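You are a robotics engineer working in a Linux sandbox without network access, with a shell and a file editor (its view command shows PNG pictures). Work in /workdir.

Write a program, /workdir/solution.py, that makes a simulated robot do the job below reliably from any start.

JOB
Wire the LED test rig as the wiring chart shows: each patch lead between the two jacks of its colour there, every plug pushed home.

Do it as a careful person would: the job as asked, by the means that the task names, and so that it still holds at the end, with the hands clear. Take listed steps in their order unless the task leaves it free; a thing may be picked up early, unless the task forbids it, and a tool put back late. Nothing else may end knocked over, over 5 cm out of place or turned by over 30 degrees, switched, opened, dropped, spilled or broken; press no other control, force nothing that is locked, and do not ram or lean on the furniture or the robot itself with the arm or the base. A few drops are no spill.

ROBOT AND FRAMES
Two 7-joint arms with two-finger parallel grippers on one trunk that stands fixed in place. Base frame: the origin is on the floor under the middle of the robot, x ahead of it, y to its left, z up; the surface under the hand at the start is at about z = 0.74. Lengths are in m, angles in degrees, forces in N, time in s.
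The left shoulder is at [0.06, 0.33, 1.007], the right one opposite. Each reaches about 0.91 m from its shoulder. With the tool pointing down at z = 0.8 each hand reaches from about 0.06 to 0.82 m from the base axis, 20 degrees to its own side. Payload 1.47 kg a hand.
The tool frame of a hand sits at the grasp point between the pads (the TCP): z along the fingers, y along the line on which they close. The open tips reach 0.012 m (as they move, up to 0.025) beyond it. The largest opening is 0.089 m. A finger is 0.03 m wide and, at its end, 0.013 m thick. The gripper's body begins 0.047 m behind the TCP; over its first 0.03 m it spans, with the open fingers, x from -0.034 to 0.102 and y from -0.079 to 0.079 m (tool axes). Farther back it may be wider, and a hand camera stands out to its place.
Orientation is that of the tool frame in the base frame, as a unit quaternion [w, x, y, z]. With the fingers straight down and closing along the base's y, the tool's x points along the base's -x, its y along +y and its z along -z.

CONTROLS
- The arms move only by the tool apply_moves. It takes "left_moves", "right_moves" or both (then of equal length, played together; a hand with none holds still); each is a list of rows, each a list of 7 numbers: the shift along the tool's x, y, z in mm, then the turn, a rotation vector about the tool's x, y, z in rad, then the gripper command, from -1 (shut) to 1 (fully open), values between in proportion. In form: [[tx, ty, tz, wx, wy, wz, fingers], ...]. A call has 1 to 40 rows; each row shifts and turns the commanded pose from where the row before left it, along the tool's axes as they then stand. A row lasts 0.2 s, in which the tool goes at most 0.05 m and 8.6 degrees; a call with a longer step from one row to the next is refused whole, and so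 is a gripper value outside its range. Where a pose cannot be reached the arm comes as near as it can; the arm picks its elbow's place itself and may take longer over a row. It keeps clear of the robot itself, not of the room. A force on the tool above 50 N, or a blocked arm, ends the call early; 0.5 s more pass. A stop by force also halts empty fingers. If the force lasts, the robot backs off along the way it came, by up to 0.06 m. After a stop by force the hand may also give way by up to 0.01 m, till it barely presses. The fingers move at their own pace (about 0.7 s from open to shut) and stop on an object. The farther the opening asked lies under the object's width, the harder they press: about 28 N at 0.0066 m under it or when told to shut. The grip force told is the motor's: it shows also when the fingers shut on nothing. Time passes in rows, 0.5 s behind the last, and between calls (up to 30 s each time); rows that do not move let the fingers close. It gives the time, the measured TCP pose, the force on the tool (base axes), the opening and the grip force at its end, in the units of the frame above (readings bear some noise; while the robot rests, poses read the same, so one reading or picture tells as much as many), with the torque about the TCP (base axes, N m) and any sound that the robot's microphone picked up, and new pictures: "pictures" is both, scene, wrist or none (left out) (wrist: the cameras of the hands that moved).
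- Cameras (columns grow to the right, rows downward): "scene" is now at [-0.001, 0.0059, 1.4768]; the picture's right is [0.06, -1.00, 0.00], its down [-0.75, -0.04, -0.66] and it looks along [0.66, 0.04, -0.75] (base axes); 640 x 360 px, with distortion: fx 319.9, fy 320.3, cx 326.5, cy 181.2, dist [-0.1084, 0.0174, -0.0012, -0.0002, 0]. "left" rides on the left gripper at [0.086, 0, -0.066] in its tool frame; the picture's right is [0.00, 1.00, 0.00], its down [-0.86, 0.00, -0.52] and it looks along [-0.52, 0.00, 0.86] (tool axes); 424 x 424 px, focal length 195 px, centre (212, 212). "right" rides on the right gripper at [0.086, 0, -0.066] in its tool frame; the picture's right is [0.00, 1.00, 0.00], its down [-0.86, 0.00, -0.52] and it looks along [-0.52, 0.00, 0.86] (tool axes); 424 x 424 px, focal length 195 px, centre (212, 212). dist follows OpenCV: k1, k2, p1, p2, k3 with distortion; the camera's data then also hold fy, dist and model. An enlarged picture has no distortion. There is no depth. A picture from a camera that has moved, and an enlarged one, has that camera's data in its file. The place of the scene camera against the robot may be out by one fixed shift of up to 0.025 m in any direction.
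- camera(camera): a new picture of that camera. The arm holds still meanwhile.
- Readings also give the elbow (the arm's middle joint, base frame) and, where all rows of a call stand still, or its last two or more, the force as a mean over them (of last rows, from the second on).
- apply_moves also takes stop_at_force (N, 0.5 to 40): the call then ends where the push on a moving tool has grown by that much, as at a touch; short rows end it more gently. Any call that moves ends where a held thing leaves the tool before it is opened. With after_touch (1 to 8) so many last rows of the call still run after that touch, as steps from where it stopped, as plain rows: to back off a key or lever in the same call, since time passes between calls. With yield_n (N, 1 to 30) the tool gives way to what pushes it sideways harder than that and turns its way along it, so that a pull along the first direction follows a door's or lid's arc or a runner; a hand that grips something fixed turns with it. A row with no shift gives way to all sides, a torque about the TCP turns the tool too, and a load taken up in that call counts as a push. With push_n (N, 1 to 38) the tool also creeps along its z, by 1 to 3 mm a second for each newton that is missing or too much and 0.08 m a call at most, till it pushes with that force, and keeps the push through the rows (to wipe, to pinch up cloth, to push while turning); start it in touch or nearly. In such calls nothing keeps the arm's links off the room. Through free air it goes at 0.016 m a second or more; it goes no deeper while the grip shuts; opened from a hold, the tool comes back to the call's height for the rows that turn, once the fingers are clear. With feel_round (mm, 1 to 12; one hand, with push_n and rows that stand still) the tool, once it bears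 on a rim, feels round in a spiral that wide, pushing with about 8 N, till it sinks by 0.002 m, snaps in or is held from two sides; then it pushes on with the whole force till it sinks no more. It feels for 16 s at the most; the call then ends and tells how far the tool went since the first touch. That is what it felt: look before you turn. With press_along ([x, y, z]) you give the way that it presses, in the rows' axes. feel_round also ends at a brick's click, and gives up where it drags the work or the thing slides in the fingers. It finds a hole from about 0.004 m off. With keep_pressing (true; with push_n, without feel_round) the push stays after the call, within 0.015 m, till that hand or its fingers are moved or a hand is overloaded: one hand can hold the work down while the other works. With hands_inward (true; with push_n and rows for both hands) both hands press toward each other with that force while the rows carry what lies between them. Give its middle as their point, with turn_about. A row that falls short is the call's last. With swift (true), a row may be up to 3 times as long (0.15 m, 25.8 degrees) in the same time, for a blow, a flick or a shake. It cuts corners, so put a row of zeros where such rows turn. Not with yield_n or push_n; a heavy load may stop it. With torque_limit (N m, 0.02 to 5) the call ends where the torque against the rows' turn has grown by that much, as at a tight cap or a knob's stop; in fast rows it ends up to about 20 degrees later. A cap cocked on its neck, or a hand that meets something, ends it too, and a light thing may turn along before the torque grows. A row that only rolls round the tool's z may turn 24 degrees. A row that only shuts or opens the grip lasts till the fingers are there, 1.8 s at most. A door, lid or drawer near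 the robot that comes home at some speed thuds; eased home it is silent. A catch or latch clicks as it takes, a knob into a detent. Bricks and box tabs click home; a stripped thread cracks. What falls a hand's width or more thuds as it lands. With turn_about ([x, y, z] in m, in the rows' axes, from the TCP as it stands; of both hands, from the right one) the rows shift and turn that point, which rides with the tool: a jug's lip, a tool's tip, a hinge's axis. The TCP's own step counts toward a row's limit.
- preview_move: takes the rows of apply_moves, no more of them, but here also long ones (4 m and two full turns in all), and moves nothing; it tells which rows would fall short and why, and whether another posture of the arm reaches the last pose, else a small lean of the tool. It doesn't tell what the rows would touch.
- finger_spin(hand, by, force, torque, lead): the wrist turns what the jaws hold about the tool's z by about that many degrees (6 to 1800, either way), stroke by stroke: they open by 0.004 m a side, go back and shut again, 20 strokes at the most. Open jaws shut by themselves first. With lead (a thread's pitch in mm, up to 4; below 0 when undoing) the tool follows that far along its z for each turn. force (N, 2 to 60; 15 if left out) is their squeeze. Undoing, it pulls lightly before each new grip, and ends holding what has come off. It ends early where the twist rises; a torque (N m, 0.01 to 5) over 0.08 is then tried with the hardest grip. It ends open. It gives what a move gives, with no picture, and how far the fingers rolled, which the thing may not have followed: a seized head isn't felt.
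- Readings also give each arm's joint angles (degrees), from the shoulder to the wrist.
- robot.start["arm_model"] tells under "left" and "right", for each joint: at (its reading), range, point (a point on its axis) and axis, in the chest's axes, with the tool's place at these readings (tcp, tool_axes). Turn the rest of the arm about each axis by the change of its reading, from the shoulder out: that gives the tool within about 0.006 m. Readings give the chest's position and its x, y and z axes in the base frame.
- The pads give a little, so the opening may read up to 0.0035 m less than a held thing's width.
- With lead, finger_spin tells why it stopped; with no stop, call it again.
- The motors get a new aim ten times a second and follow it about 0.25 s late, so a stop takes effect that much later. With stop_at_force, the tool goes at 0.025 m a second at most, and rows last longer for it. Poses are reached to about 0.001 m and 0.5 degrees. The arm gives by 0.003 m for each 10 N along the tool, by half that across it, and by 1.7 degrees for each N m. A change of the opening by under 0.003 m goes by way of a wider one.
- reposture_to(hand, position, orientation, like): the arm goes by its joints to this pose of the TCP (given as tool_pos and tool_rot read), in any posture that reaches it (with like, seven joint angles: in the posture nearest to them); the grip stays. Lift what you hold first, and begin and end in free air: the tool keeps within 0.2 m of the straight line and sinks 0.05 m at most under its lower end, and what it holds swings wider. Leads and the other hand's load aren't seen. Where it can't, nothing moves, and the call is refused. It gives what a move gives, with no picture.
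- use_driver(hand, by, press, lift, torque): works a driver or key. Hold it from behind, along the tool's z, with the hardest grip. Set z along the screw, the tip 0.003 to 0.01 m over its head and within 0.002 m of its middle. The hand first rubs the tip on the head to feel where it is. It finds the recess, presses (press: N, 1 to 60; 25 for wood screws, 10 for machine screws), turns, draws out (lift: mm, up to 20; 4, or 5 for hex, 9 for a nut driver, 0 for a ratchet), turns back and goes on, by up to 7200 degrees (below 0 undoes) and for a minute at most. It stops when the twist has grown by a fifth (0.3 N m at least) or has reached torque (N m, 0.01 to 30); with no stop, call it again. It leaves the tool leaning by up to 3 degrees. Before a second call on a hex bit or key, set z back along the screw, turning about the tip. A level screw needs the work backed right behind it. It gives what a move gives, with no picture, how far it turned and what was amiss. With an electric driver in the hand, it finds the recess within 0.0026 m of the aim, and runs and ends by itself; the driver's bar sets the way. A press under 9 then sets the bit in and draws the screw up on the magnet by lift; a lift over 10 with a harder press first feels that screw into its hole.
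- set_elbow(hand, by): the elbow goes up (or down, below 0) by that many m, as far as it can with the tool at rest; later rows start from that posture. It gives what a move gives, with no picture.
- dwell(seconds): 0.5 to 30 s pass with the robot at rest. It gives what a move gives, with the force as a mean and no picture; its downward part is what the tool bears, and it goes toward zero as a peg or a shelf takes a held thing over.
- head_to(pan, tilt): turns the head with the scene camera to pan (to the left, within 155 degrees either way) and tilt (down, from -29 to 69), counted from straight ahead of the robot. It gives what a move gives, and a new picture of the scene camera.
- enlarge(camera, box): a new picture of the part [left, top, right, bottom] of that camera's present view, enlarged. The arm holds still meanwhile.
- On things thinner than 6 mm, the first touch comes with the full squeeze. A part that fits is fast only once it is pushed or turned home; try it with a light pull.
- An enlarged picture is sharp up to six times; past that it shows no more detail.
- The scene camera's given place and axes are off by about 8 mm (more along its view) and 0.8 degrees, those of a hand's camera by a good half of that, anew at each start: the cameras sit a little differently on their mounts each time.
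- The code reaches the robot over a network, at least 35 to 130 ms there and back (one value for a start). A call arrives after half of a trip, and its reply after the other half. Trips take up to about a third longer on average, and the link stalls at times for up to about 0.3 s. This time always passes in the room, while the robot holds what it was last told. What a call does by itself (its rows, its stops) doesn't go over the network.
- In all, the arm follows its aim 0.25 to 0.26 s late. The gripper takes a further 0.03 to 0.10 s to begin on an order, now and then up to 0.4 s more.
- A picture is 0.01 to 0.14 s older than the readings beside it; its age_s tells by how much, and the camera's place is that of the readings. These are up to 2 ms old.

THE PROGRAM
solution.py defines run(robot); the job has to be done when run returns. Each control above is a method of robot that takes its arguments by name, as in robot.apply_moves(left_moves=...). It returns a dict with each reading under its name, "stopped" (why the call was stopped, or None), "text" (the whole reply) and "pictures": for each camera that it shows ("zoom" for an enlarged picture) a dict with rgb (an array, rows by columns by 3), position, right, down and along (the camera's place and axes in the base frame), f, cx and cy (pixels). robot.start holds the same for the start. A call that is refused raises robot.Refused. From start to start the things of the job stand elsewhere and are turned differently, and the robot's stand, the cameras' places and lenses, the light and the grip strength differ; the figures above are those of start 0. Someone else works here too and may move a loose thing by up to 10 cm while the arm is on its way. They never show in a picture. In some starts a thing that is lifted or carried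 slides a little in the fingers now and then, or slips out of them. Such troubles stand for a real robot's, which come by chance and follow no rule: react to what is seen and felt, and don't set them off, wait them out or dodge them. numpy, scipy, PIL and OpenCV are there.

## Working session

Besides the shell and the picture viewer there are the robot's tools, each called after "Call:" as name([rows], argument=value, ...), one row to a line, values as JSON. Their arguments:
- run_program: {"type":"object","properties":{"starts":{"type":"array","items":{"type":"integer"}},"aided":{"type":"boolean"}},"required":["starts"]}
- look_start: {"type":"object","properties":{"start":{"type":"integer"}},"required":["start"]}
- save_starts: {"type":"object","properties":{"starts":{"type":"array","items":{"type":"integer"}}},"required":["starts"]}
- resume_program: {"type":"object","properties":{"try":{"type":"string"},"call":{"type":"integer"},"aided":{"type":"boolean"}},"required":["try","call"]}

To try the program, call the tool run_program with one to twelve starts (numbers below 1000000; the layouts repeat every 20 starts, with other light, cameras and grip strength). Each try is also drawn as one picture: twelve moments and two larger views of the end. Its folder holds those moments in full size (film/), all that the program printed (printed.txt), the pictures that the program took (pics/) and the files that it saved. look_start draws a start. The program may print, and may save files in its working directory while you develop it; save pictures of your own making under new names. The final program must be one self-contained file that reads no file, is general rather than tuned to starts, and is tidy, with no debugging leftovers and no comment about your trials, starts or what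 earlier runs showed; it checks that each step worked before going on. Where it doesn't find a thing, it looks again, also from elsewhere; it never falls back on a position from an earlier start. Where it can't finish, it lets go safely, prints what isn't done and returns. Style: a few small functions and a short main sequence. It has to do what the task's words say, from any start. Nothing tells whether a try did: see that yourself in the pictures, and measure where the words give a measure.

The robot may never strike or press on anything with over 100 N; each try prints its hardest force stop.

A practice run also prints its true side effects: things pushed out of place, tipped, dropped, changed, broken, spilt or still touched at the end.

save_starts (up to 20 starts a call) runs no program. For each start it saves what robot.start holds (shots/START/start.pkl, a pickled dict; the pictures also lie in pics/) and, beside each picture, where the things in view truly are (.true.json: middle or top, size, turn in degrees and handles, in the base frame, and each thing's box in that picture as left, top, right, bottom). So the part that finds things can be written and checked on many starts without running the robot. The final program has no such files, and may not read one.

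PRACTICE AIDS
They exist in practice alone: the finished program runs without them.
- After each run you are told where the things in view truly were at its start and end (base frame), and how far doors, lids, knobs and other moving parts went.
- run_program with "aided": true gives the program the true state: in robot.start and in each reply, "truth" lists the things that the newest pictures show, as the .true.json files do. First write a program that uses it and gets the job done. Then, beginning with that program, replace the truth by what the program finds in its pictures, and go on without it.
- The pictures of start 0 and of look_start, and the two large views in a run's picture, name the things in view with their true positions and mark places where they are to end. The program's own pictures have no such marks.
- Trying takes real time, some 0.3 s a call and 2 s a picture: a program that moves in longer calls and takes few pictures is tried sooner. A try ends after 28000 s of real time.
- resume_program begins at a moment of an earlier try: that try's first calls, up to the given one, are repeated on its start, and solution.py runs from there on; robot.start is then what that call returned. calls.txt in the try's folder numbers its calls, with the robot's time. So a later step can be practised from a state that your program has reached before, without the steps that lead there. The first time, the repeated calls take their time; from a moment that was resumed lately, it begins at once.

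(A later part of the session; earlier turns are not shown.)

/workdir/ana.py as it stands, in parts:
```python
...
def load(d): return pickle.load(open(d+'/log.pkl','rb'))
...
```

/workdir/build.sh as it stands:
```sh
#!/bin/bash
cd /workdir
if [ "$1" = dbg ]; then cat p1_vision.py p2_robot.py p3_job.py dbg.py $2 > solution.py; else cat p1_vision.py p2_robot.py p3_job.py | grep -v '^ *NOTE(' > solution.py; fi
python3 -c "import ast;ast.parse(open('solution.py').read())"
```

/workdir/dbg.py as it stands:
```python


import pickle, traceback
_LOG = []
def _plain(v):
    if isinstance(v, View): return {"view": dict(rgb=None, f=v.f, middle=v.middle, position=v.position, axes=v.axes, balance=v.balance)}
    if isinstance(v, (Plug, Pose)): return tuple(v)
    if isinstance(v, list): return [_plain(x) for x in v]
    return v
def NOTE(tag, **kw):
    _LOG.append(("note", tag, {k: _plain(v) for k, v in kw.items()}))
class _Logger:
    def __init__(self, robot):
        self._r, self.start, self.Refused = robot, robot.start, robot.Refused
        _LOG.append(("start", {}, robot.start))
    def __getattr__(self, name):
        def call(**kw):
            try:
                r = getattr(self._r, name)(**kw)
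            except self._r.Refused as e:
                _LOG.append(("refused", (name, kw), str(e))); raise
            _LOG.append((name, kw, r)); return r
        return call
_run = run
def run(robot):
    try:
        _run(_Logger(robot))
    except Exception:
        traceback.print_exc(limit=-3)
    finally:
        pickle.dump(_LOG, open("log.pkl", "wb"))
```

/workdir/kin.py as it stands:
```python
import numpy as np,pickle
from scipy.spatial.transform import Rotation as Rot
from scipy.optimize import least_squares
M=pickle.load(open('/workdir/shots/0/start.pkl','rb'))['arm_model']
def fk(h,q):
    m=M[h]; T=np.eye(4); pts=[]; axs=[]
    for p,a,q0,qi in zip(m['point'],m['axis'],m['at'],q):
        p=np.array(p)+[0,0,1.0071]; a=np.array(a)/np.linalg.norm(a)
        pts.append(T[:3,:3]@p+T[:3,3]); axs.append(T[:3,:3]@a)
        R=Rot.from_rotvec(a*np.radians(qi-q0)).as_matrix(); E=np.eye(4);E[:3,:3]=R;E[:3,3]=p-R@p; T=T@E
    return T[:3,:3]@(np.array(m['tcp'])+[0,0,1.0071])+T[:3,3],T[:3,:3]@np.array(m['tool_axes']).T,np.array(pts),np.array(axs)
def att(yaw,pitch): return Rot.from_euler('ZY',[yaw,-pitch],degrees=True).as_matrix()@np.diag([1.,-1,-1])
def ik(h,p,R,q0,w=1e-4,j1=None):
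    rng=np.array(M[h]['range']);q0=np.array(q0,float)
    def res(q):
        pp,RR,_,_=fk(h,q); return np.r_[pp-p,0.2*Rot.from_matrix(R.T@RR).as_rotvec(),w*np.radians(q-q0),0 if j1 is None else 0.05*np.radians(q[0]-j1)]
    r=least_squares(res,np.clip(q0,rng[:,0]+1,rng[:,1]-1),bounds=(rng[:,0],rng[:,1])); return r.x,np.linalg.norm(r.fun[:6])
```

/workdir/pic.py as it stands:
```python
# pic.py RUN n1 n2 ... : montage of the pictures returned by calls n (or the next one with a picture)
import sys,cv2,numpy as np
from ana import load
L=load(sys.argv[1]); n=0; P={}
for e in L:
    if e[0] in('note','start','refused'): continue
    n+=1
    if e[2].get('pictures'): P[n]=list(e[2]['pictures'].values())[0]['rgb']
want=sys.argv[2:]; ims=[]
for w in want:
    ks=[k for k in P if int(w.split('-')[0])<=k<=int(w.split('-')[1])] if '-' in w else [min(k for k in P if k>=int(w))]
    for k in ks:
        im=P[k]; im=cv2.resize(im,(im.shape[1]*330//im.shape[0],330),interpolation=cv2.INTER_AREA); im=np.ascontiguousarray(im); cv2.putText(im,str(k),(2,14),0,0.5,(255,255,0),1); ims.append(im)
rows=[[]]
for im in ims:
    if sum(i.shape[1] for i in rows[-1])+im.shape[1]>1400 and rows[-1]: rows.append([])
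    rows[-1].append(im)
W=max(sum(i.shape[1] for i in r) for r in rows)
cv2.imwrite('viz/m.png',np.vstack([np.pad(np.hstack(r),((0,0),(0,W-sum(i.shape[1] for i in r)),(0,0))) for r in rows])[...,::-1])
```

View /workdir/viz/m.png

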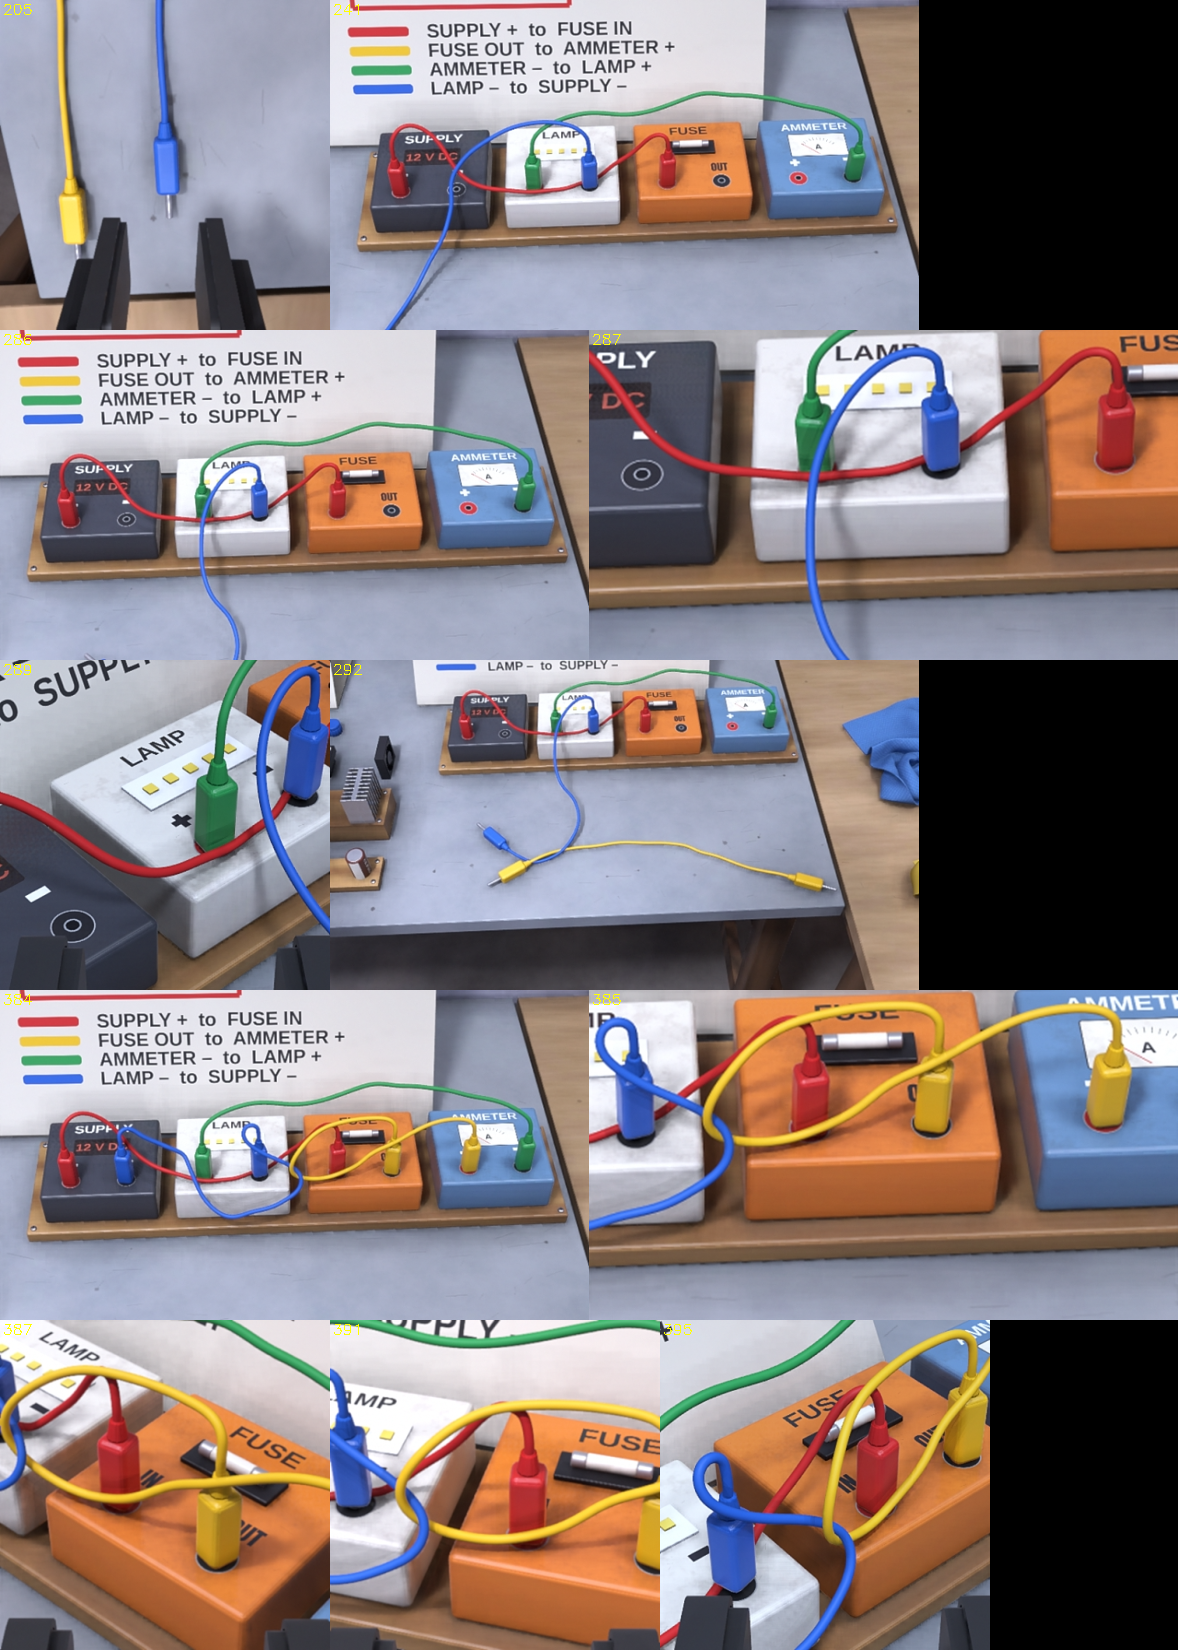

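```bash
cd /workdir && cat > arch.py <<'EOF'
import glob,sys,numpy as np
from ana import load
for d in [x for p in sys.argv[1:] for x in sorted(glob.glob(p))]:
    L=load(d); J=[e[2]['jacks'] for e in L if e[0]=='note' and e[1]=='learned']; c=J[-1].mean(0); order=[]; T={}
    for e in L:
        if e[0]=='note' and e[1]=='job': order.append(e[2]['info'][1])
        if e[0] not in('note','refused'):
            for t in e[2].get('truth',[]):
                if 'patch lead' in t['name']: T[t['name'].split()[0]]=np.round((np.array(t['centre'])-c)*1000).astype(int).tolist()
    print(d[5:],''.join(map(str,order)),*[f'{k[0]}{T[k]}' for k in ('green','red','blue','yellow') if k in T])
EOF
python3 arch.py 'runs/011_*' 'runs/014_*' 'runs/021_*' 'runs/024_*' 'runs/025_*'
```

```text
011_start1 27403156 g[15, -59, 67] r[33, 84, 80] b[48, 99, 71] y[-4, -169, 46]
011_start11 27403156 g[16, -57, 67] r[37, 85, 73] b[30, 119, 69] y[-7, -161, 34]
011_start2 27403156 g[14, -58, 69] r[39, 87, 67] b[42, 109, 62] y[-7, -162, 34]
011_start4 27403156 g[13, -57, 69] r[6, 84, 51] b[21, 95, 110] y[9, -170, 50]
011_start5 274031566 g[13, -58, 69] r[37, 87, 72] b[46, 105, 67] y[-7, -161, 34]
011_start8 277403156 g[17, -57, 65] r[31, 82, 82] b[51, 102, 68] y[-7, -162, 35]
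014_start10 27403156 g[14, -59, 70] r[34, 83, 77] b[51, 98, 74] y[-4, -162, 36]
014_start6 274033156 g[11, -57, 71] r[35, 82, 72] b[23, 97, 110] y[-7, -161, 34]
014_start9 27403156 g[14, -57, 70] r[39, 87, 71] b[40, 106, 70] y[-6, -160, 34]
021_start18 27403156 g[14, -58, 70] r[37, 88, 71] b[41, 110, 69] y[-7, -161, 34]
021_start20 27403156 g[12, -57, 72] r[28, 85, 86] b[47, 97, 88] y[-7, -161, 35]
021_start21 274031156 g[12, -57, 69] r[30, 81, 81] b[-9, 110, 20] y[-4, -168, 45]
021_start22 274031556 g[12, -58, 70] r[40, 85, 70] b[41, 107, 68] y[-6, -161, 34]
021_start23 27403156 g[13, -58, 69] r[37, 88, 68] b[30, 119, 70] y[-7, -162, 34]
021_start24 27403156 g[16, -58, 67] r[35, 85, 70] b[45, 105, 59] y[-4, -168, 45]
021_start25 27403156 g[11, -58, 72] r[7, 84, 53] b[23, 95, 110] y[-7, -162, 35]
021_start26 27403156 g[9, -57, 73] r[6, 84, 54] b[18, 96, 112] y[-7, -161, 34]
021_start27 27403156 g[16, -58, 66] r[36, 86, 76] b[39, 109, 72] y[-6, -161, 33]
021_start28 274031156 g[13, -57, 69] r[31, 80, 82] b[-9, 110, 23] y[-7, -161, 34]
024_start29 22274033156 g[14, -57, 62] r[5, 90, 53] b[-15, 81, 38] y[-7, -160, 34]
024_start30 277740311133156111333133313 g[15, -56, 70] r[35, 75, 62] b[7, 61, 36] y[-6, -161, 34]
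024_start31 274031113156 g[12, -57, 70] r[32, 81, 71] b[-34, 109, 89] y[-8, -161, 34]
024_start32 27403133356 g[16, -55, 69] r[36, 83, 72] b[21, 49, 66] y[-7, -159, 34]
024_start33 2740313322562777777777777777777777 g[-6, -7, 12] r[33, 72, 62] b[34, 96, 56] y[33, -141, 99]
024_start35 2740315566 g[15, -57, 70] r[37, 89, 70] b[37, 114, 70] y[-6, -161, 34]
025_start36 27440331556 g[11, -57, 71] r[4, 85, 30] b[-12, 65, 24] y[-5, -60, 40]
025_start38 274340003111345610 g[11, -57, 71] r[-4, 90, 40] b[-19, 99, 18] y[-6, -160, 34]
025_start39 27440313331561131333113333331333133 g[12, -58, 70] r[2, 81, 43] b[-68, 82, -6] y[-4, -168, 46]
```

```bash
cd /workdir && cat > after.py <<'EOF'
import sys,cv2,numpy as np
from ana import load
ims=[]
for d in sys.argv[1:]:
    n=0; want=False; pic=None
    for e in load(d):
        if e[0] not in('note','start','refused'):
            n+=1
            if e[2].get('pictures'): pic=list(e[2]['pictures'].values())[0]['rgb']
        if e[0]=='note' and e[1]=='event' and e[2]['info'][0]=='start over': want=True
        if e[0]=='note' and e[1]=='scan' and want:
            want=False; im=cv2.resize(pic,(460,260),interpolation=cv2.INTER_AREA); im=np.ascontiguousarray(im); cv2.putText(im,d[-2:]+' '+str(n),(2,14),0,0.5,(255,255,0),1); ims.append(im)
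while len(ims)%3: ims.append(ims[0]*0)
cv2.imwrite('viz/m.png',np.vstack([np.hstack(ims[i:i+3]) for i in range(0,len(ims),3)])[...,::-1])
EOF
python3 after.py runs/025_start36 runs/025_start38 runs/025_start39
```

```text
(no output)
```

View /workdir/viz/m.png

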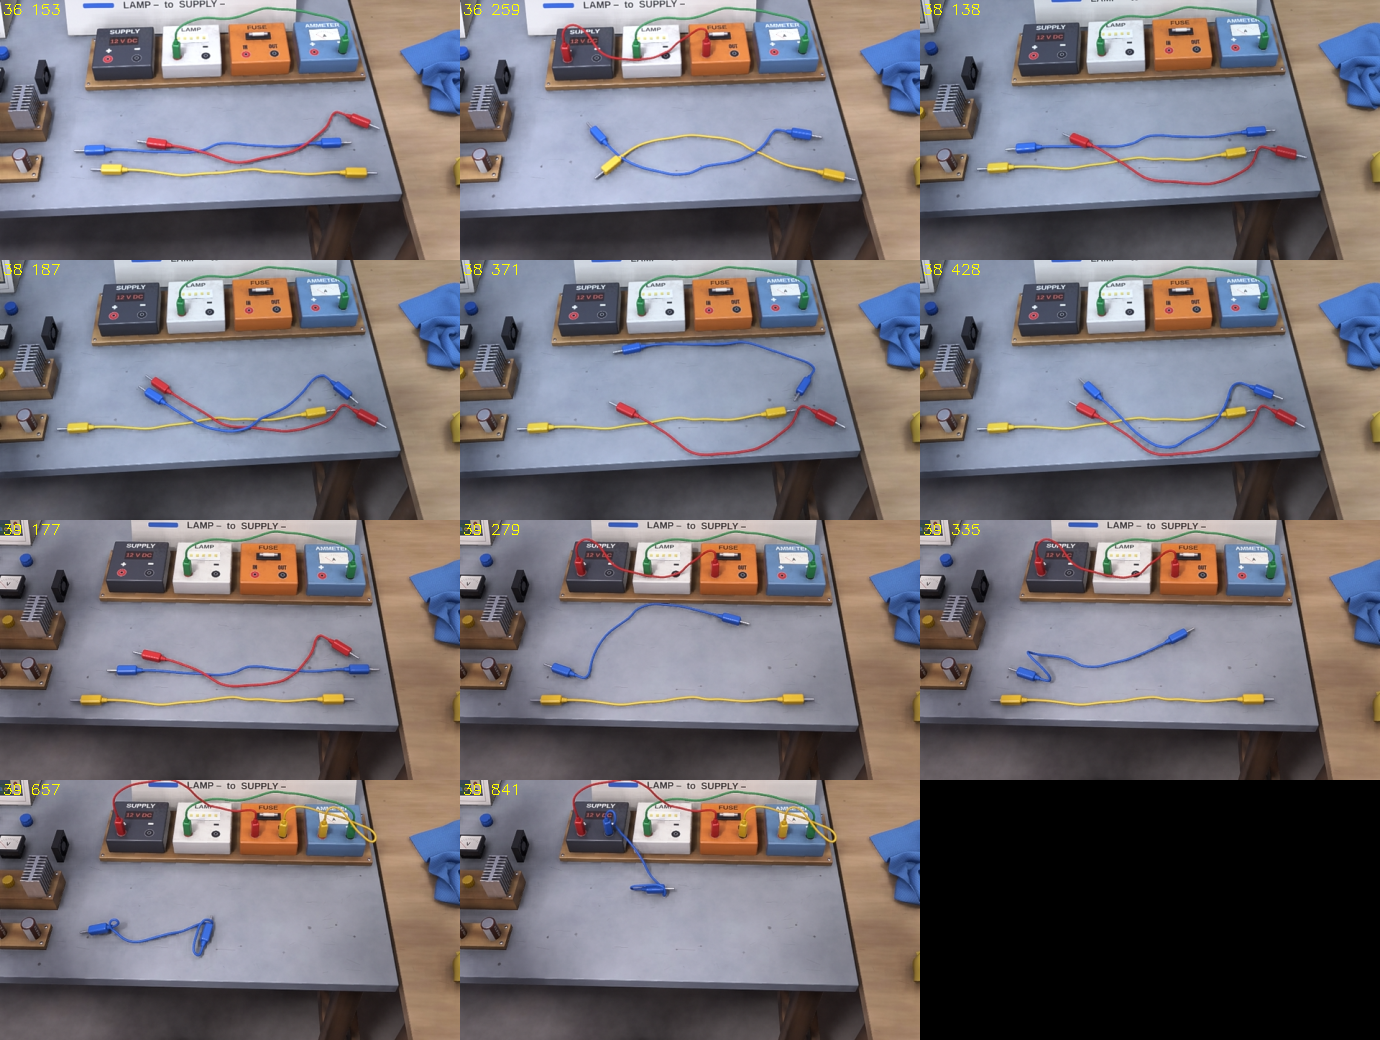

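```bash
cd /workdir && for i in 1_vision 2_robot 3_job; do cp p$i.py old_p${i%%_*}_v6.py; done; ./build.sh; cp solution.py good_v6.py; ./build.sh dbg
```

```text
(no output)
```

Call:
run_program(starts=[100,101,102,103,104,105,106,107,108,109])

```text
start 100: the program ran to its end; ended at 719 s after 391 calls; force stops 0; side effects: none; picture: runs/026_start100/film.png
truly, at the start (base frame, m): red patch lead middle [0.592, 0.003, 0.743]; red banana plug middle [0.594, 0.195, 0.746], turned -82.0 degrees; red banana plug middle [0.59, -0.19, 0.746], turned -80.0 degrees; yellow patch lead middle [0.503, -0.027, 0.743]; yellow banana plug middle [0.508, 0.166, 0.746], turned -108.0 degrees; yellow banana plug middle [0.498, -0.219, 0.746], turned -81.0 degrees; green patch lead middle [0.632, -0.003, 0.743]; green banana plug middle [0.628, 0.19, 0.746], turned -75.0 degrees; green banana plug middle [0.636, -0.195, 0.746], turned -72.0 degrees; blue patch lead middle [0.558, -0.019, 0.743]; blue banana plug middle [0.558, 0.173, 0.746], turned -109.0 degrees; blue banana plug middle [0.556, -0.212, 0.746], turned -77.0 degrees; smoothing capacitor middle [0.515, 0.276, 0.765], turned -90.0 degrees; yellow duster middle [0.449, -0.441, 0.761]; smoothing capacitor middle [0.515, 0.33, 0.765], turned -90.0 degrees; heat sink middle [0.595, 0.28, 0.791], turned -90.0 degrees
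truly, at the end (base frame, m): red patch lead middle [0.728, 0.051, 0.866]; red banana plug middle [0.696, 0.163, 0.795], turned -6.0 degrees; red banana plug middle [0.696, -0.069, 0.795], turned -171.0 degrees; yellow patch lead middle [0.689, -0.196, 0.821]; yellow banana plug middle [0.696, -0.117, 0.795], turned -15.0 degrees; yellow banana plug middle [0.696, -0.185, 0.795], turned -175.0 degrees; green patch lead middle [0.709, -0.092, 0.858]; green banana plug middle [0.696, 0.047, 0.795], turned -10.0 degrees; green banana plug middle [0.696, -0.233, 0.795], turned -177.0 degrees; blue patch lead middle [0.747, 0.065, 0.863]; blue banana plug middle [0.696, 0.115, 0.795], turned -7.0 degrees; blue banana plug middle [0.696, -0.001, 0.795], turned -170.0 degrees; yellow duster middle [0.449, -0.441, 0.761]; square rectifier middle [0.515, 0.384, 0.755], turned -90.0 degrees; smoothing capacitor middle [0.515, 0.33, 0.765], turned -90.0 degrees; smoothing capacitor middle [0.515, 0.276, 0.765], turned -90.0 degrees
All four leads are plugged in.

start 101: the program ran to its end; ended at 1342 s after 679 calls; force stops 0; side effects: none; picture: runs/026_start101/film.png
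truly, at the start (base frame, m): red patch lead middle [0.537, -0.137, 0.743]; red banana plug middle [0.525, 0.055, 0.746], turned -77.0 degrees; red banana plug middle [0.548, -0.329, 0.746], turned -76.0 degrees; yellow patch lead middle [0.446, -0.09, 0.743]; yellow banana plug middle [0.442, 0.103, 0.746], turned -105.0 degrees; yellow banana plug middle [0.451, -0.282, 0.746], turned -78.0 degrees; green patch lead middle [0.59, -0.119, 0.743]; green banana plug middle [0.592, 0.074, 0.746], turned -77.0 degrees; green banana plug middle [0.588, -0.311, 0.746], turned -73.0 degrees; blue patch lead middle [0.488, -0.083, 0.743]; blue banana plug middle [0.488, 0.109, 0.746], turned -109.0 degrees; blue banana plug middle [0.487, -0.276, 0.746], turned -77.0 degrees; heat sink middle [0.545, 0.18, 0.791], turned -90.0 degrees; smoothing capacitor middle [0.465, 0.176, 0.765], turned -90.0 degrees; smoothing capacitor middle [0.465, 0.23, 0.765], turned -90.0 degrees; fuse carrier middle [0.545, 0.233, 0.765], turned -90.0 degrees
truly, at the end (base frame, m): red patch lead middle [0.676, -0.051, 0.842]; red banana plug middle [0.646, 0.063, 0.795], turned -10.0 degrees; red banana plug middle [0.646, -0.169, 0.795], turned -174.0 degrees; yellow patch lead middle [0.642, -0.303, 0.833]; yellow banana plug middle [0.646, -0.217, 0.795], turned -15.0 degrees; yellow banana plug middle [0.646, -0.285, 0.795], turned -178.0 degrees; green patch lead middle [0.659, -0.192, 0.856]; green banana plug middle [0.646, -0.053, 0.795], turned -13.0 degrees; green banana plug middle [0.646, -0.333, 0.795], turned -180.0 degrees; blue patch lead middle [0.652, -0.011, 0.816]; blue banana plug middle [0.646, 0.015, 0.795], turned -170.0 degrees; blue banana plug middle [0.646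, -0.101, 0.795], turned -170.0 degrees; yellow duster middle [0.399, -0.541, 0.761]; square rectifier middle [0.465, 0.284, 0.755], turned -90.0 degrees; supply chassis middle [0.53, 0.475, 0.774], turned -90.0 degrees; cube relay middle [0.545, 0.284, 0.78], turned -90.0 degrees
Trying again: the blue plug slipped in the fingers.
Trying again: the blue plug slipped in the fingers.
Trying again: the blue plug could not be taken.
Trying again: the blue plug was not where it had been seen.
Trying again: a grasp was not found.
Trying again: the blue plug could not be taken.
All four leads are plugged in.

start 102: the program ran to its end; ended at 485 s after 270 calls; force stops 0; side effects: none; picture: runs/026_start102/film.png
truly, at the start (base frame, m): red patch lead middle [0.483, -0.125, 0.743]; red banana plug middle [0.482, 0.067, 0.746], turned -81.0 degrees; red banana plug middle [0.483, -0.318, 0.746], turned -79.0 degrees; yellow patch lead middle [0.39, -0.144, 0.743]; yellow banana plug middle [0.383, 0.049, 0.746], turned -104.0 degrees; yellow banana plug middle [0.397, -0.336, 0.746], turned -77.0 degrees; green patch lead middle [0.536, -0.124, 0.743]; green banana plug middle [0.528, 0.068, 0.746], turned -74.0 degrees; green banana plug middle [0.543, -0.317, 0.746], turned -71.0 degrees; blue patch lead middle [0.44, -0.102, 0.743]; blue banana plug middle [0.426, 0.09, 0.746], turned -105.0 degrees; blue banana plug middle [0.453, -0.294, 0.746], turned -73.0 degrees; heat sink middle [0.495, 0.18, 0.791], turned -90.0 degrees; smoothing capacitor middle [0.415, 0.176, 0.765], turned -90.0 degrees; smoothing capacitor middle [0.415, 0.23, 0.765], turned -90.0 degrees; fuse carrier middle [0.495, 0.233, 0.765], turned -90.0 degrees
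truly, at the end (base frame, m): red patch lead middle [0.635, -0.048, 0.853]; red banana plug middle [0.596, 0.063, 0.795], turned -11.0 degrees; red banana plug middle [0.596, -0.169, 0.795], turned -173.0 degrees; yellow patch lead middle [0.589, -0.297, 0.822]; yellow banana plug middle [0.596, -0.217, 0.795], turned -14.0 degrees; yellow banana plug middle [0.596, -0.285, 0.795], turned -179.0 degrees; green patch lead middle [0.609, -0.193, 0.857]; green banana plug middle [0.596, -0.053, 0.795], turned -15.0 degrees; green banana plug middle [0.596, -0.333, 0.795], turned 180.0 degrees; blue patch lead middle [0.634, -0.023, 0.851]; blue banana plug middle [0.596, 0.015, 0.795], turned -13.0 degrees; blue banana plug middle [0.596, -0.101, 0.795], turned -171.0 degrees; yellow duster middle [0.349, -0.541, 0.761]; supply chassis middle [0.48, 0.475, 0.774], turned -90.0 degrees; cube relay middle [0.495, 0.284, 0.78], turned -90.0 degrees; square rectifier middle [0.415, 0.284, 0.755], turned -90.0 degrees
All four leads are plugged in.

start 103: the program ran to its end; ended at 486 s after 275 calls; force stops 0; side effects: none; picture: runs/026_start103/film.png
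truly, at the start (base frame, m): red patch lead middle [0.532, 0.037, 0.743]; red banana plug middle [0.527, 0.229, 0.746], turned -79.0 degrees; red banana plug middle [0.537, -0.156, 0.746], turned -78.0 degrees; yellow patch lead middle [0.443, 0.019, 0.743]; yellow banana plug middle [0.441, 0.211, 0.746], turned -106.0 degrees; yellow banana plug middle [0.445, -0.173, 0.746], turned -79.0 degrees; green patch lead middle [0.59, 0.027, 0.743]; green banana plug middle [0.595, 0.219, 0.746], turned -78.0 degrees; green banana plug middle [0.585, -0.166, 0.746], turned -74.0 degrees; blue patch lead middle [0.486, 0.015, 0.743]; blue banana plug middle [0.474, 0.207, 0.746], turned -105.0 degrees; blue banana plug middle [0.498, -0.178, 0.746], turned -73.0 degrees; yellow duster middle [0.399, -0.391, 0.761]; smoothing capacitor middle [0.465, 0.326, 0.765], turned -90.0 degrees; heat sink middle [0.545, 0.33, 0.791], turned -90.0 degrees; blue screen cloth middle [0.619, -0.384, 0.75]
truly, at the end (base frame, m): red patch lead middle [0.684, 0.103, 0.857]; red banana plug middle [0.646, 0.213, 0.795], turned -4.0 degrees; red banana plug middle [0.646, -0.019, 0.795], turned -169.0 degrees; yellow patch lead middle [0.639, -0.145, 0.821]; yellow banana plug middle [0.646, -0.067, 0.795], turned -14.0 degrees; yellow banana plug middle [0.646, -0.135, 0.795], turned -173.0 degrees; green patch lead middle [0.659, -0.042, 0.857]; green banana plug middle [0.646, 0.097, 0.795], turned -9.0 degrees; green banana plug middle [0.646, -0.183, 0.795], turned -174.0 degrees; blue patch lead middle [0.678, 0.133, 0.859]; blue banana plug middle [0.646, 0.165, 0.795], turned -6.0 degrees; blue banana plug middle [0.646, 0.049, 0.795], turned -167.0 degrees; yellow duster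 middle [0.399, -0.391, 0.761]; smoothing capacitor middle [0.465, 0.38, 0.765], turned -90.0 degrees; square rectifier middle [0.465, 0.434, 0.755], turned -90.0 degrees; smoothing capacitor middle [0.465, 0.326, 0.765], turned -90.0 degrees
Trying again: the yellow plug was not where it had been seen.
All four leads are plugged in.

start 104: the program ran to its end; ended at 462 s after 244 calls; force stops 0; side effects: none; picture: runs/026_start104/film.png
truly, at the start (base frame, m): red patch lead middle [0.477, -0.092, 0.743]; red banana plug middle [0.476, 0.101, 0.746], turned -81.0 degrees; red banana plug middle [0.477, -0.284, 0.746], turned -79.0 degrees; yellow patch lead middle [0.389, -0.036, 0.743]; yellow banana plug middle [0.402, 0.156, 0.746], turned -111.0 degrees; yellow banana plug middle [0.375, -0.228, 0.746], turned -83.0 degrees; green patch lead middle [0.528, -0.032, 0.743]; green banana plug middle [0.529, 0.161, 0.746], turned -77.0 degrees; green banana plug middle [0.527, -0.224, 0.746], turned -73.0 degrees; blue patch lead middle [0.444, -0.085, 0.743]; blue banana plug middle [0.444, 0.108, 0.746], turned -105.0 degrees; blue banana plug middle [0.444, -0.277, 0.746], turned -81.0 degrees; heat sink middle [0.495, 0.23, 0.791], turned -90.0 degrees; smoothing capacitor middle [0.415, 0.226, 0.765], turned -90.0 degrees; smoothing capacitor middle [0.415, 0.28, 0.765], turned -90.0 degrees; fuse carrier middle [0.495, 0.283, 0.765], turned -90.0 degrees
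truly, at the end (base frame, m): red patch lead middle [0.602, -0.001, 0.841]; red banana plug middle [0.596, 0.113, 0.795], turned -9.0 degrees; red banana plug middle [0.596, -0.119, 0.795], turned -171.0 degrees; yellow patch lead middle [0.591, -0.254, 0.836]; yellow banana plug middle [0.596, -0.167, 0.795], turned -15.0 degrees; yellow banana plug middle [0.596, -0.235, 0.795], turned -176.0 degrees; green patch lead middle [0.605, -0.142, 0.86]; green banana plug middle [0.596, -0.003, 0.795], turned -13.0 degrees; green banana plug middle [0.596, -0.283, 0.795], turned -178.0 degrees; blue patch lead middle [0.615, 0.009, 0.899]; blue banana plug middle [0.596, 0.065, 0.795], turned -10.0 degrees; blue banana plug middle [0.596, -0.051, 0.795], turned -169.0 degrees; yellow duster middle [0.349, -0.491, 0.761]; cube relay middle [0.495, 0.334, 0.78], turned -90.0 degrees; square rectifier middle [0.415, 0.334, 0.755], turned -90.0 degrees; smoothing capacitor middle [0.415, 0.28, 0.765], turned -90.0 degrees
All four leads are plugged in.

start 105: the program ran to its end; ended at 451 s after 253 calls; force stops 0; side effects: none; picture: runs/026_start105/film.png
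truly, at the start (base frame, m): red patch lead middle [0.481, -0.119, 0.743]; red banana plug middle [0.485, 0.074, 0.746], turned -82.0 degrees; red banana plug middle [0.477, -0.311, 0.746], turned -80.0 degrees; yellow patch lead middle [0.386, -0.132, 0.743]; yellow banana plug middle [0.378, 0.06, 0.746], turned -104.0 degrees; yellow banana plug middle [0.395, -0.325, 0.746], turned -77.0 degrees; green patch lead middle [0.529, -0.117, 0.743]; green banana plug middle [0.522, 0.075, 0.746], turned -75.0 degrees; green banana plug middle [0.535, -0.309, 0.746], turned -71.0 degrees; blue patch lead middle [0.435, -0.137, 0.743]; blue banana plug middle [0.427, 0.056, 0.746], turned -106.0 degrees; blue banana plug middle [0.442, -0.329, 0.746], turned -74.0 degrees; heat sink middle [0.495, 0.18, 0.791], turned -90.0 degrees; smoothing capacitor middle [0.415, 0.176, 0.765], turned -90.0 degrees; fuse carrier middle [0.495, 0.233, 0.765], turned -90.0 degrees; smoothing capacitor middle [0.415, 0.23, 0.765], turned -90.0 degrees
truly, at the end (base frame, m): red patch lead middle [0.602, -0.051, 0.842]; red banana plug middle [0.596, 0.063, 0.795], turned -10.0 degrees; red banana plug middle [0.596, -0.169, 0.795], turned -173.0 degrees; yellow patch lead middle [0.588, -0.297, 0.821]; yellow banana plug middle [0.596, -0.217, 0.795], turned -15.0 degrees; yellow banana plug middle [0.596, -0.285, 0.795], turned -178.0 degrees; green patch lead middle [0.606, -0.192, 0.859]; green banana plug middle [0.596, -0.053, 0.795], turned -14.0 degrees; green banana plug middle [0.596, -0.333, 0.795], turned -179.0 degrees; blue patch lead middle [0.618, -0.04, 0.898]; blue banana plug middle [0.596, 0.015, 0.795], turned -13.0 degrees; blue banana plug middle [0.596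, -0.101, 0.795], turned -171.0 degrees; yellow duster middle [0.349, -0.541, 0.761]; supply chassis middle [0.48, 0.475, 0.774], turned -90.0 degrees; cube relay middle [0.495, 0.284, 0.78], turned -90.0 degrees; square rectifier middle [0.415, 0.284, 0.755], turned -90.0 degrees
All four leads are plugged in.

start 106: the program ran to its end; ended at 475 s after 267 calls; force stops 0; side effects: none; picture: runs/026_start106/film.png
truly, at the start (base frame, m): red patch lead middle [0.485, -0.082, 0.743]; red banana plug middle [0.483, 0.111, 0.746], turned -80.0 degrees; red banana plug middle [0.487, -0.274, 0.746], turned -78.0 degrees; yellow patch lead middle [0.399, -0.096, 0.743]; yellow banana plug middle [0.389, 0.097, 0.746], turned -104.0 degrees; yellow banana plug middle [0.408, -0.288, 0.746], turned -77.0 degrees; green patch lead middle [0.532, -0.043, 0.743]; green banana plug middle [0.527, 0.15, 0.746], turned -75.0 degrees; green banana plug middle [0.537, -0.235, 0.746], turned -71.0 degrees; blue patch lead middle [0.44, -0.091, 0.743]; blue banana plug middle [0.434, 0.102, 0.746], turned -107.0 degrees; blue banana plug middle [0.446, -0.283, 0.746], turned -75.0 degrees; heat sink middle [0.495, 0.23, 0.791], turned -90.0 degrees; smoothing capacitor middle [0.415, 0.226, 0.765], turned -90.0 degrees; smoothing capacitor middle [0.415, 0.28, 0.765], turned -90.0 degrees; fuse carrier middle [0.495, 0.283, 0.765], turned -90.0 degrees
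truly, at the end (base frame, m): red patch lead middle [0.601, -0.003, 0.847]; red banana plug middle [0.596, 0.113, 0.795], turned -9.0 degrees; red banana plug middle [0.596, -0.119, 0.795], turned -171.0 degrees; yellow patch lead middle [0.589, -0.246, 0.822]; yellow banana plug middle [0.596, -0.167, 0.795], turned -15.0 degrees; yellow banana plug middle [0.596, -0.235, 0.795], turned -176.0 degrees; green patch lead middle [0.608, -0.142, 0.858]; green banana plug middle [0.596, -0.003, 0.795], turned -13.0 degrees; green banana plug middle [0.596, -0.283, 0.795], turned -177.0 degrees; blue patch lead middle [0.614, 0.011, 0.899]; blue banana plug middle [0.596, 0.065, 0.795], turned -10.0 degrees; blue banana plug middle [0.596, -0.051, 0.795], turned -169.0 degrees; yellow duster middle [0.349, -0.491, 0.761]; cube relay middle [0.495, 0.334, 0.78], turned -90.0 degrees; square rectifier middle [0.415, 0.334, 0.755], turned -90.0 degrees; smoothing capacitor middle [0.415, 0.28, 0.765], turned -90.0 degrees
All four leads are plugged in.

start 107: the program ran to its end; ended at 511 s after 280 calls; force stops 0; side effects: none; picture: runs/026_start107/film.png
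truly, at the start (base frame, m): red patch lead middle [0.585, 0.013, 0.743]; red banana plug middle [0.58, 0.205, 0.746], turned -79.0 degrees; red banana plug middle [0.59, -0.179, 0.746], turned -77.0 degrees; yellow patch lead middle [0.504, 0.014, 0.743]; yellow banana plug middle [0.505, 0.206, 0.746], turned -107.0 degrees; yellow banana plug middle [0.503, -0.179, 0.746], turned -80.0 degrees; green patch lead middle [0.635, 0.042, 0.743]; green banana plug middle [0.629, 0.234, 0.746], turned -75.0 degrees; green banana plug middle [0.641, -0.151, 0.746], turned -71.0 degrees; blue patch lead middle [0.548, 0.001, 0.743]; blue banana plug middle [0.547, 0.194, 0.746], turned -108.0 degrees; blue banana plug middle [0.549, -0.191, 0.746], turned -76.0 degrees; smoothing capacitor middle [0.515, 0.326, 0.765], turned -90.0 degrees; heat sink middle [0.595, 0.33, 0.791], turned -90.0 degrees; smoothing capacitor middle [0.515, 0.38, 0.765], turned -90.0 degrees; fuse carrier middle [0.595, 0.383, 0.765], turned -90.0 degrees
truly, at the end (base frame, m): red patch lead middle [0.702, 0.102, 0.84]; red banana plug middle [0.696, 0.213, 0.795], turned -4.0 degrees; red banana plug middle [0.696, -0.019, 0.795], turned -169.0 degrees; yellow patch lead middle [0.689, -0.145, 0.822]; yellow banana plug middle [0.696, -0.067, 0.795], turned -13.0 degrees; yellow banana plug middle [0.696, -0.135, 0.795], turned -173.0 degrees; green patch lead middle [0.704, -0.042, 0.86]; green banana plug middle [0.696, 0.097, 0.795], turned -8.0 degrees; green banana plug middle [0.696, -0.183, 0.795], turned -175.0 degrees; blue patch lead middle [0.714, 0.111, 0.899]; blue banana plug middle [0.696, 0.165, 0.795], turned -7.0 degrees; blue banana plug middle [0.696, 0.049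, 0.795], turned -168.0 degrees; yellow duster middle [0.449, -0.391, 0.761]; smoothing capacitor middle [0.515, 0.38, 0.765], turned -90.0 degrees; square rectifier middle [0.515, 0.434, 0.755], turned -90.0 degrees; smoothing capacitor middle [0.515, 0.326, 0.765], turned -90.0 degrees
All four leads are plugged in.

start 108: the program ran to its end; ended at 578 s after 322 calls; force stops 0; side effects: none; picture: runs/026_start108/film.png
truly, at the start (base frame, m): red patch lead middle [0.54, -0.101, 0.743]; red banana plug middle [0.537, 0.091, 0.746], turned -80.0 degrees; red banana plug middle [0.542, -0.294, 0.746], turned -78.0 degrees; yellow patch lead middle [0.44, -0.088, 0.743]; yellow banana plug middle [0.432, 0.104, 0.746], turned -104.0 degrees; yellow banana plug middle [0.449, -0.28, 0.746], turned -77.0 degrees; green patch lead middle [0.585, -0.085, 0.743]; green banana plug middle [0.577, 0.107, 0.746], turned -74.0 degrees; green banana plug middle [0.593, -0.277, 0.746], turned -70.0 degrees; blue patch lead middle [0.495, -0.044, 0.743]; blue banana plug middle [0.487, 0.148, 0.746], turned -107.0 degrees; blue banana plug middle [0.501, -0.237, 0.746], turned -75.0 degrees; heat sink middle [0.545, 0.23, 0.791], turned -90.0 degrees; smoothing capacitor middle [0.465, 0.226, 0.765], turned -90.0 degrees; smoothing capacitor middle [0.465, 0.28, 0.765], turned -90.0 degrees; fuse carrier middle [0.545, 0.283, 0.765], turned -90.0 degrees
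truly, at the end (base frame, m): red patch lead middle [0.676, -0.004, 0.869]; red banana plug middle [0.646, 0.113, 0.795], turned -9.0 degrees; red banana plug middle [0.646, -0.119, 0.795], turned -172.0 degrees; yellow patch lead middle [0.639, -0.246, 0.822]; yellow banana plug middle [0.646, -0.167, 0.795], turned -15.0 degrees; yellow banana plug middle [0.646, -0.235, 0.795], turned -176.0 degrees; green patch lead middle [0.659, -0.142, 0.857]; green banana plug middle [0.646, -0.003, 0.795], turned -12.0 degrees; green banana plug middle [0.646, -0.283, 0.795], turned -178.0 degrees; blue patch lead middle [0.639, 0.023, 0.81]; blue banana plug middle [0.646, 0.065, 0.795], turned -10.0 degrees; blue banana plug middle [0.646, -0.051, 0.795], turned -170.0 degrees; yellow duster middle [0.399, -0.491, 0.761]; square rectifier middle [0.465, 0.334, 0.755], turned -90.0 degrees; smoothing capacitor middle [0.465, 0.28, 0.765], turned -90.0 degrees; cube relay middle [0.545, 0.334, 0.78], turned -90.0 degrees
All four leads are plugged in.

start 109: the program ran to its end; ended at 454 s after 250 calls; force stops 0; side effects: none; picture: runs/026_start109/film.png
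truly, at the start (base frame, m): red patch lead middle [0.482, -0.008, 0.743]; red banana plug middle [0.487, 0.184, 0.746], turned -82.0 degrees; red banana plug middle [0.477, -0.2, 0.746], turned -81.0 degrees; yellow patch lead middle [0.402, 0.011, 0.743]; yellow banana plug middle [0.396, 0.204, 0.746], turned -105.0 degrees; yellow banana plug middle [0.409, -0.181, 0.746], turned -77.0 degrees; green patch lead middle [0.535, 0.004, 0.743]; green banana plug middle [0.531, 0.197, 0.746], turned -76.0 degrees; green banana plug middle [0.538, -0.188, 0.746], turned -72.0 degrees; blue patch lead middle [0.45, -0.033, 0.743]; blue banana plug middle [0.454, 0.16, 0.746], turned -110.0 degrees; blue banana plug middle [0.445, -0.225, 0.746], turned -78.0 degrees; heat sink middle [0.495, 0.28, 0.791], turned -90.0 degrees; smoothing capacitor middle [0.415, 0.276, 0.765], turned -90.0 degrees; smoothing capacitor middle [0.415, 0.33, 0.765], turned -90.0 degrees; fuse carrier middle [0.495, 0.333, 0.765], turned -90.0 degrees
truly, at the end (base frame, m): red patch lead middle [0.63, 0.052, 0.864]; red banana plug middle [0.596, 0.163, 0.795], turned -7.0 degrees; red banana plug middle [0.596, -0.069, 0.795], turned -170.0 degrees; yellow patch lead middle [0.589, -0.195, 0.822]; yellow banana plug middle [0.596, -0.117, 0.795], turned -15.0 degrees; yellow banana plug middle [0.596, -0.185, 0.795], turned -174.0 degrees; green patch lead middle [0.61, -0.092, 0.858]; green banana plug middle [0.596, 0.047, 0.795], turned -12.0 degrees; green banana plug middle [0.596, -0.233, 0.795], turned -176.0 degrees; blue patch lead middle [0.644, 0.068, 0.861]; blue banana plug middle [0.596, 0.115, 0.795], turned -8.0 degrees; blue banana plug middle [0.596, -0.001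, 0.795], turned -167.0 degrees; yellow duster middle [0.349, -0.441, 0.761]; cube relay middle [0.495, 0.384, 0.78], turned -90.0 degrees; square rectifier middle [0.415, 0.384, 0.755], turned -90.0 degrees; smoothing capacitor middle [0.415, 0.33, 0.765], turned -90.0 degrees
All four leads are plugged in.
```

```bash
cd /workdir; N=300 python3 rep.py runs/026_start10{0,1,3,7,8} | cut -c1-160 | awk '!/out of re/' | head -90
```

```text
== runs/026_start100 down [2, 0, 3, 0, 1, 0, 0, 0, 1, 0] tip [-17, -16, -19, -17, -16, -18, -18, -18]
   118 r ('green', 7) force [0.6, -0.1, 5.7]
   194 ('red', 4) home ('green', 2, 0.78, 4)
   390 ('yellow', 6) home ('green', 7, 0.7, 3)
== runs/026_start101 down [4, 2, 3, 0, 0, -1, 0, 0, 0, 0, 0, 2, 0, 1, 1, 0, 1] tip [-17, -19, -18, -17, -16, -9, -14, -14, -18, -17, -18, -17]
   225 ('blue', 1) event ('left', 0, -25.0, 0.015, array([-162.,  249.,  -41.]), 140, array([-160.,  200.,  -41.]))
   269 ('blue', 1) setback the blue plug slipped in the fingers
   315 ('blue', 1) event grip higher
   318 l ('blue', 1) force [-4.0, 3.5, 2.6]
   325 ('blue', 1) setback the blue plug slipped in the fingers
   328 l ('blue', 1) heard: thud
   343 ('blue', 1) event ('start over', 'blue')
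   347 r ('blue', 1) heard: pop
   400 r ('blue', 1) force [3.3, 3.3, 11.3]
   400 ('blue', 1) event ('replan', 1, array([-0.,  0.,  0.]), array([-0.9, -0.4,  0. ]))
   406 ('blue', 1) event ('right', 0, 0, -0.002, array([-142.,  109.,  -41.]), -159, array([-140.,  140.,  -41.]))
   436 ('blue', 1) event ('right', 180, 0, -0.002, array([-111.,  129.,  -41.]), 168, array([-140.,  140.,  -41.]))
   440 ('blue', 1) event ('replan', 0, array([-2.,  0.,  9.]), array([ 0.8, -0.1,  0.6]))
   448 ('blue', 1) event ('replan', 0, array([-1.,  0.,  2.]), array([-0.8,  0.1, -0.6]))
   452 ('blue', 1) event ('right', 180, 0, -0.013, array([-115.,  129.,  -30.]), 172, array([-140.,  140.,  -41.]))
   456 ('blue', 1) event ('replan', 0, array([-1.,  0.,  2.]), array([ 0.7, -0.1,  0.7]))
   459 ('blue', 1) setback the blue plug could not be taken
   537 ('blue', 1) event ('right', 180, 0, -0.002, array([-112.,  128.,  -41.]), 167, array([-140.,  140.,  -41.]))
   541 ('blue', 1) event ('replan', 0, array([-2.,  3.,  9.]), array([ 0.9, -0. ,  0.3]))
   547 ('blue', 1) setback the blue plug was not where it had been seen
   558 ('blue', 1) setback a grasp was not found
   573 ('blue', 1) event ('right', 180, 0, -0.002, array([-112.,  128.,  -41.]), 169, array([-140.,  140.,  -41.]))
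   577 ('blue', 1) event ('replan', 0, array([-2.,  1., 10.]), array([ 0.8, -0.1,  0.6]))
   585 ('blue', 1) event ('replan', 0, array([-0.,  0.,  1.]), array([-0.8,  0.1, -0.6]))
   589 ('blue', 1) event ('right', 180, 0, -0.013, array([-114.,  129.,  -30.]), 170, array([-140.,  140.,  -41.]))
   593 ('blue', 1) event ('replan', 0, array([ 0.,  0., -0.]), array([ 0.8, -0.1,  0.6]))
   596 ('blue', 1) setback the blue plug could not be taken
   610 ('blue', 1) event ('start over', 'blue')
   614 r ('blue', 1) heard: pop
== runs/026_start103 down [10, 4, 3, 0, 0, 0, 0, 0, -1, 0] tip [-17, -19, -18, -16, -18, -17, -16, -17]
   135 ('red', 4) home ('green', 2, 0.7, 4)
   215 ('yellow', 6) setback the yellow plug was not where it had been seen
== runs/026_start107 down [2, 4, 0, 1, 1, 1, 0, 1, 1] tip [-15, -18, -19, -17, -18, -17, -16, -19]
   125 ('red', 4) home ('green', 2, 0.69, 2)
== runs/026_start108 down [0, 2, 3, 1, 0, 1, 1, -1, 0, 0] tip [-18, -17, -17, -19, -17, -18, -18, -18]
   69 r ('green', 7) force [3.2, 0.1, 5.2]
   70 r ('green', 7) force [1.3, 0.0, 4.9]
   221 ('blue', 1) event ('left', 0, 0, 0.009, array([-166.,  239.,  -41.]), 142, array([-160.,  200.,  -41.]))
   317 ('yellow', 6) home ('green', 7, 0.63, 3)
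   318 ('yellow', 6) home ('green', 7, 0.69, 1)
```

```bash
cd /workdir && python3 ana.py runs/026_start101 236 330 b | cut -c1-130 | head -70; python3 pic.py runs/026_start101 241 246 250 265 274 279 284 291 322 330 362 >/dev/null
```

```text
   # 242 job ('blue', 1)
   # 247 examined 0.96
   # 250 down [-0.2  1.5 -0.3]
   # 254 refit (array([ 0.1, -0. , 23.3]), 73.5)
257 app l 20  stop_=5 t458 [626  20 827] F [ 0  0 -1] w13.2 STOP 14: touch
   # 257 dab [ 0.1  0.1 -0.9]
262 app l 19  stop_=5 t467 [629  18 824] F [ 1 -1  1] w13.0 STOP 17: touch
   # 262 dab [ 3.2 -0.6 -3.4]
263 app l 21  stop_=16 t471 [628  19 818] F [ 2 -1 -1] w13.0 STOP 14: touch
   # 263 entered [ 3.  -0.7 -9. ]
   # 266 refit (array([ 0.1, -0. , 22. ]), 78.1)
269 app l 11  stop_=3 t486 [506  44 771] F [0 0 0] w13.1 STOP 11: touch
   # 269 setback the blue plug slipped in the fingers
   # 284 job ('blue', 1)
   # 289 examined 0.92
   # 291 down [0.1 0.2 0.4]
   # 295 refit (array([-1. , -0. , 25.4]), 62.0)
301 app l 20  stop_=5 t543 [625  19 831] F [ 0 -2  0] w18.2 STOP 16: touch
   # 301 dab [ 0.2 -0.  -1.9]
306 app l 19  stop_=5 t552 [626  19 831] F [0 0 0] w18.2 STOP 16: touch
   # 306 dab [ 0.8 -0.6 -2. ]
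309 app l 20  stop_=5 t558 [623  19 832] F [0 0 0] w18.2 STOP 16: touch
   # 309 dab [-2.2 -0.6 -0.9]
   # 314 dab [ 0.1 -1.  -6.5]
315 app l 19  stop_=16 t572 [625  19 819] F [-2  0  1] w17.8 STOP 15: touch
   # 315 entered [  1.4  -0.8 -13.7]
   # 315 event grip higher
319 app l 17  stop_=16 t579 [625  20 826] F [0 1 0] w13.2 STOP 10: touch
   # 322 refit (array([-0.4, -0. , 13. ]), 107.3)
325 app l 12  stop_=3 t593 [530  18 794] F [ 3 -2  1] w13.2 STOP 5: touch
   # 325 setback the blue plug slipped in the fingers
328 app l 15  t600 [455 221 990] F [ 0 -1  0] w22.1 heard: thud
```

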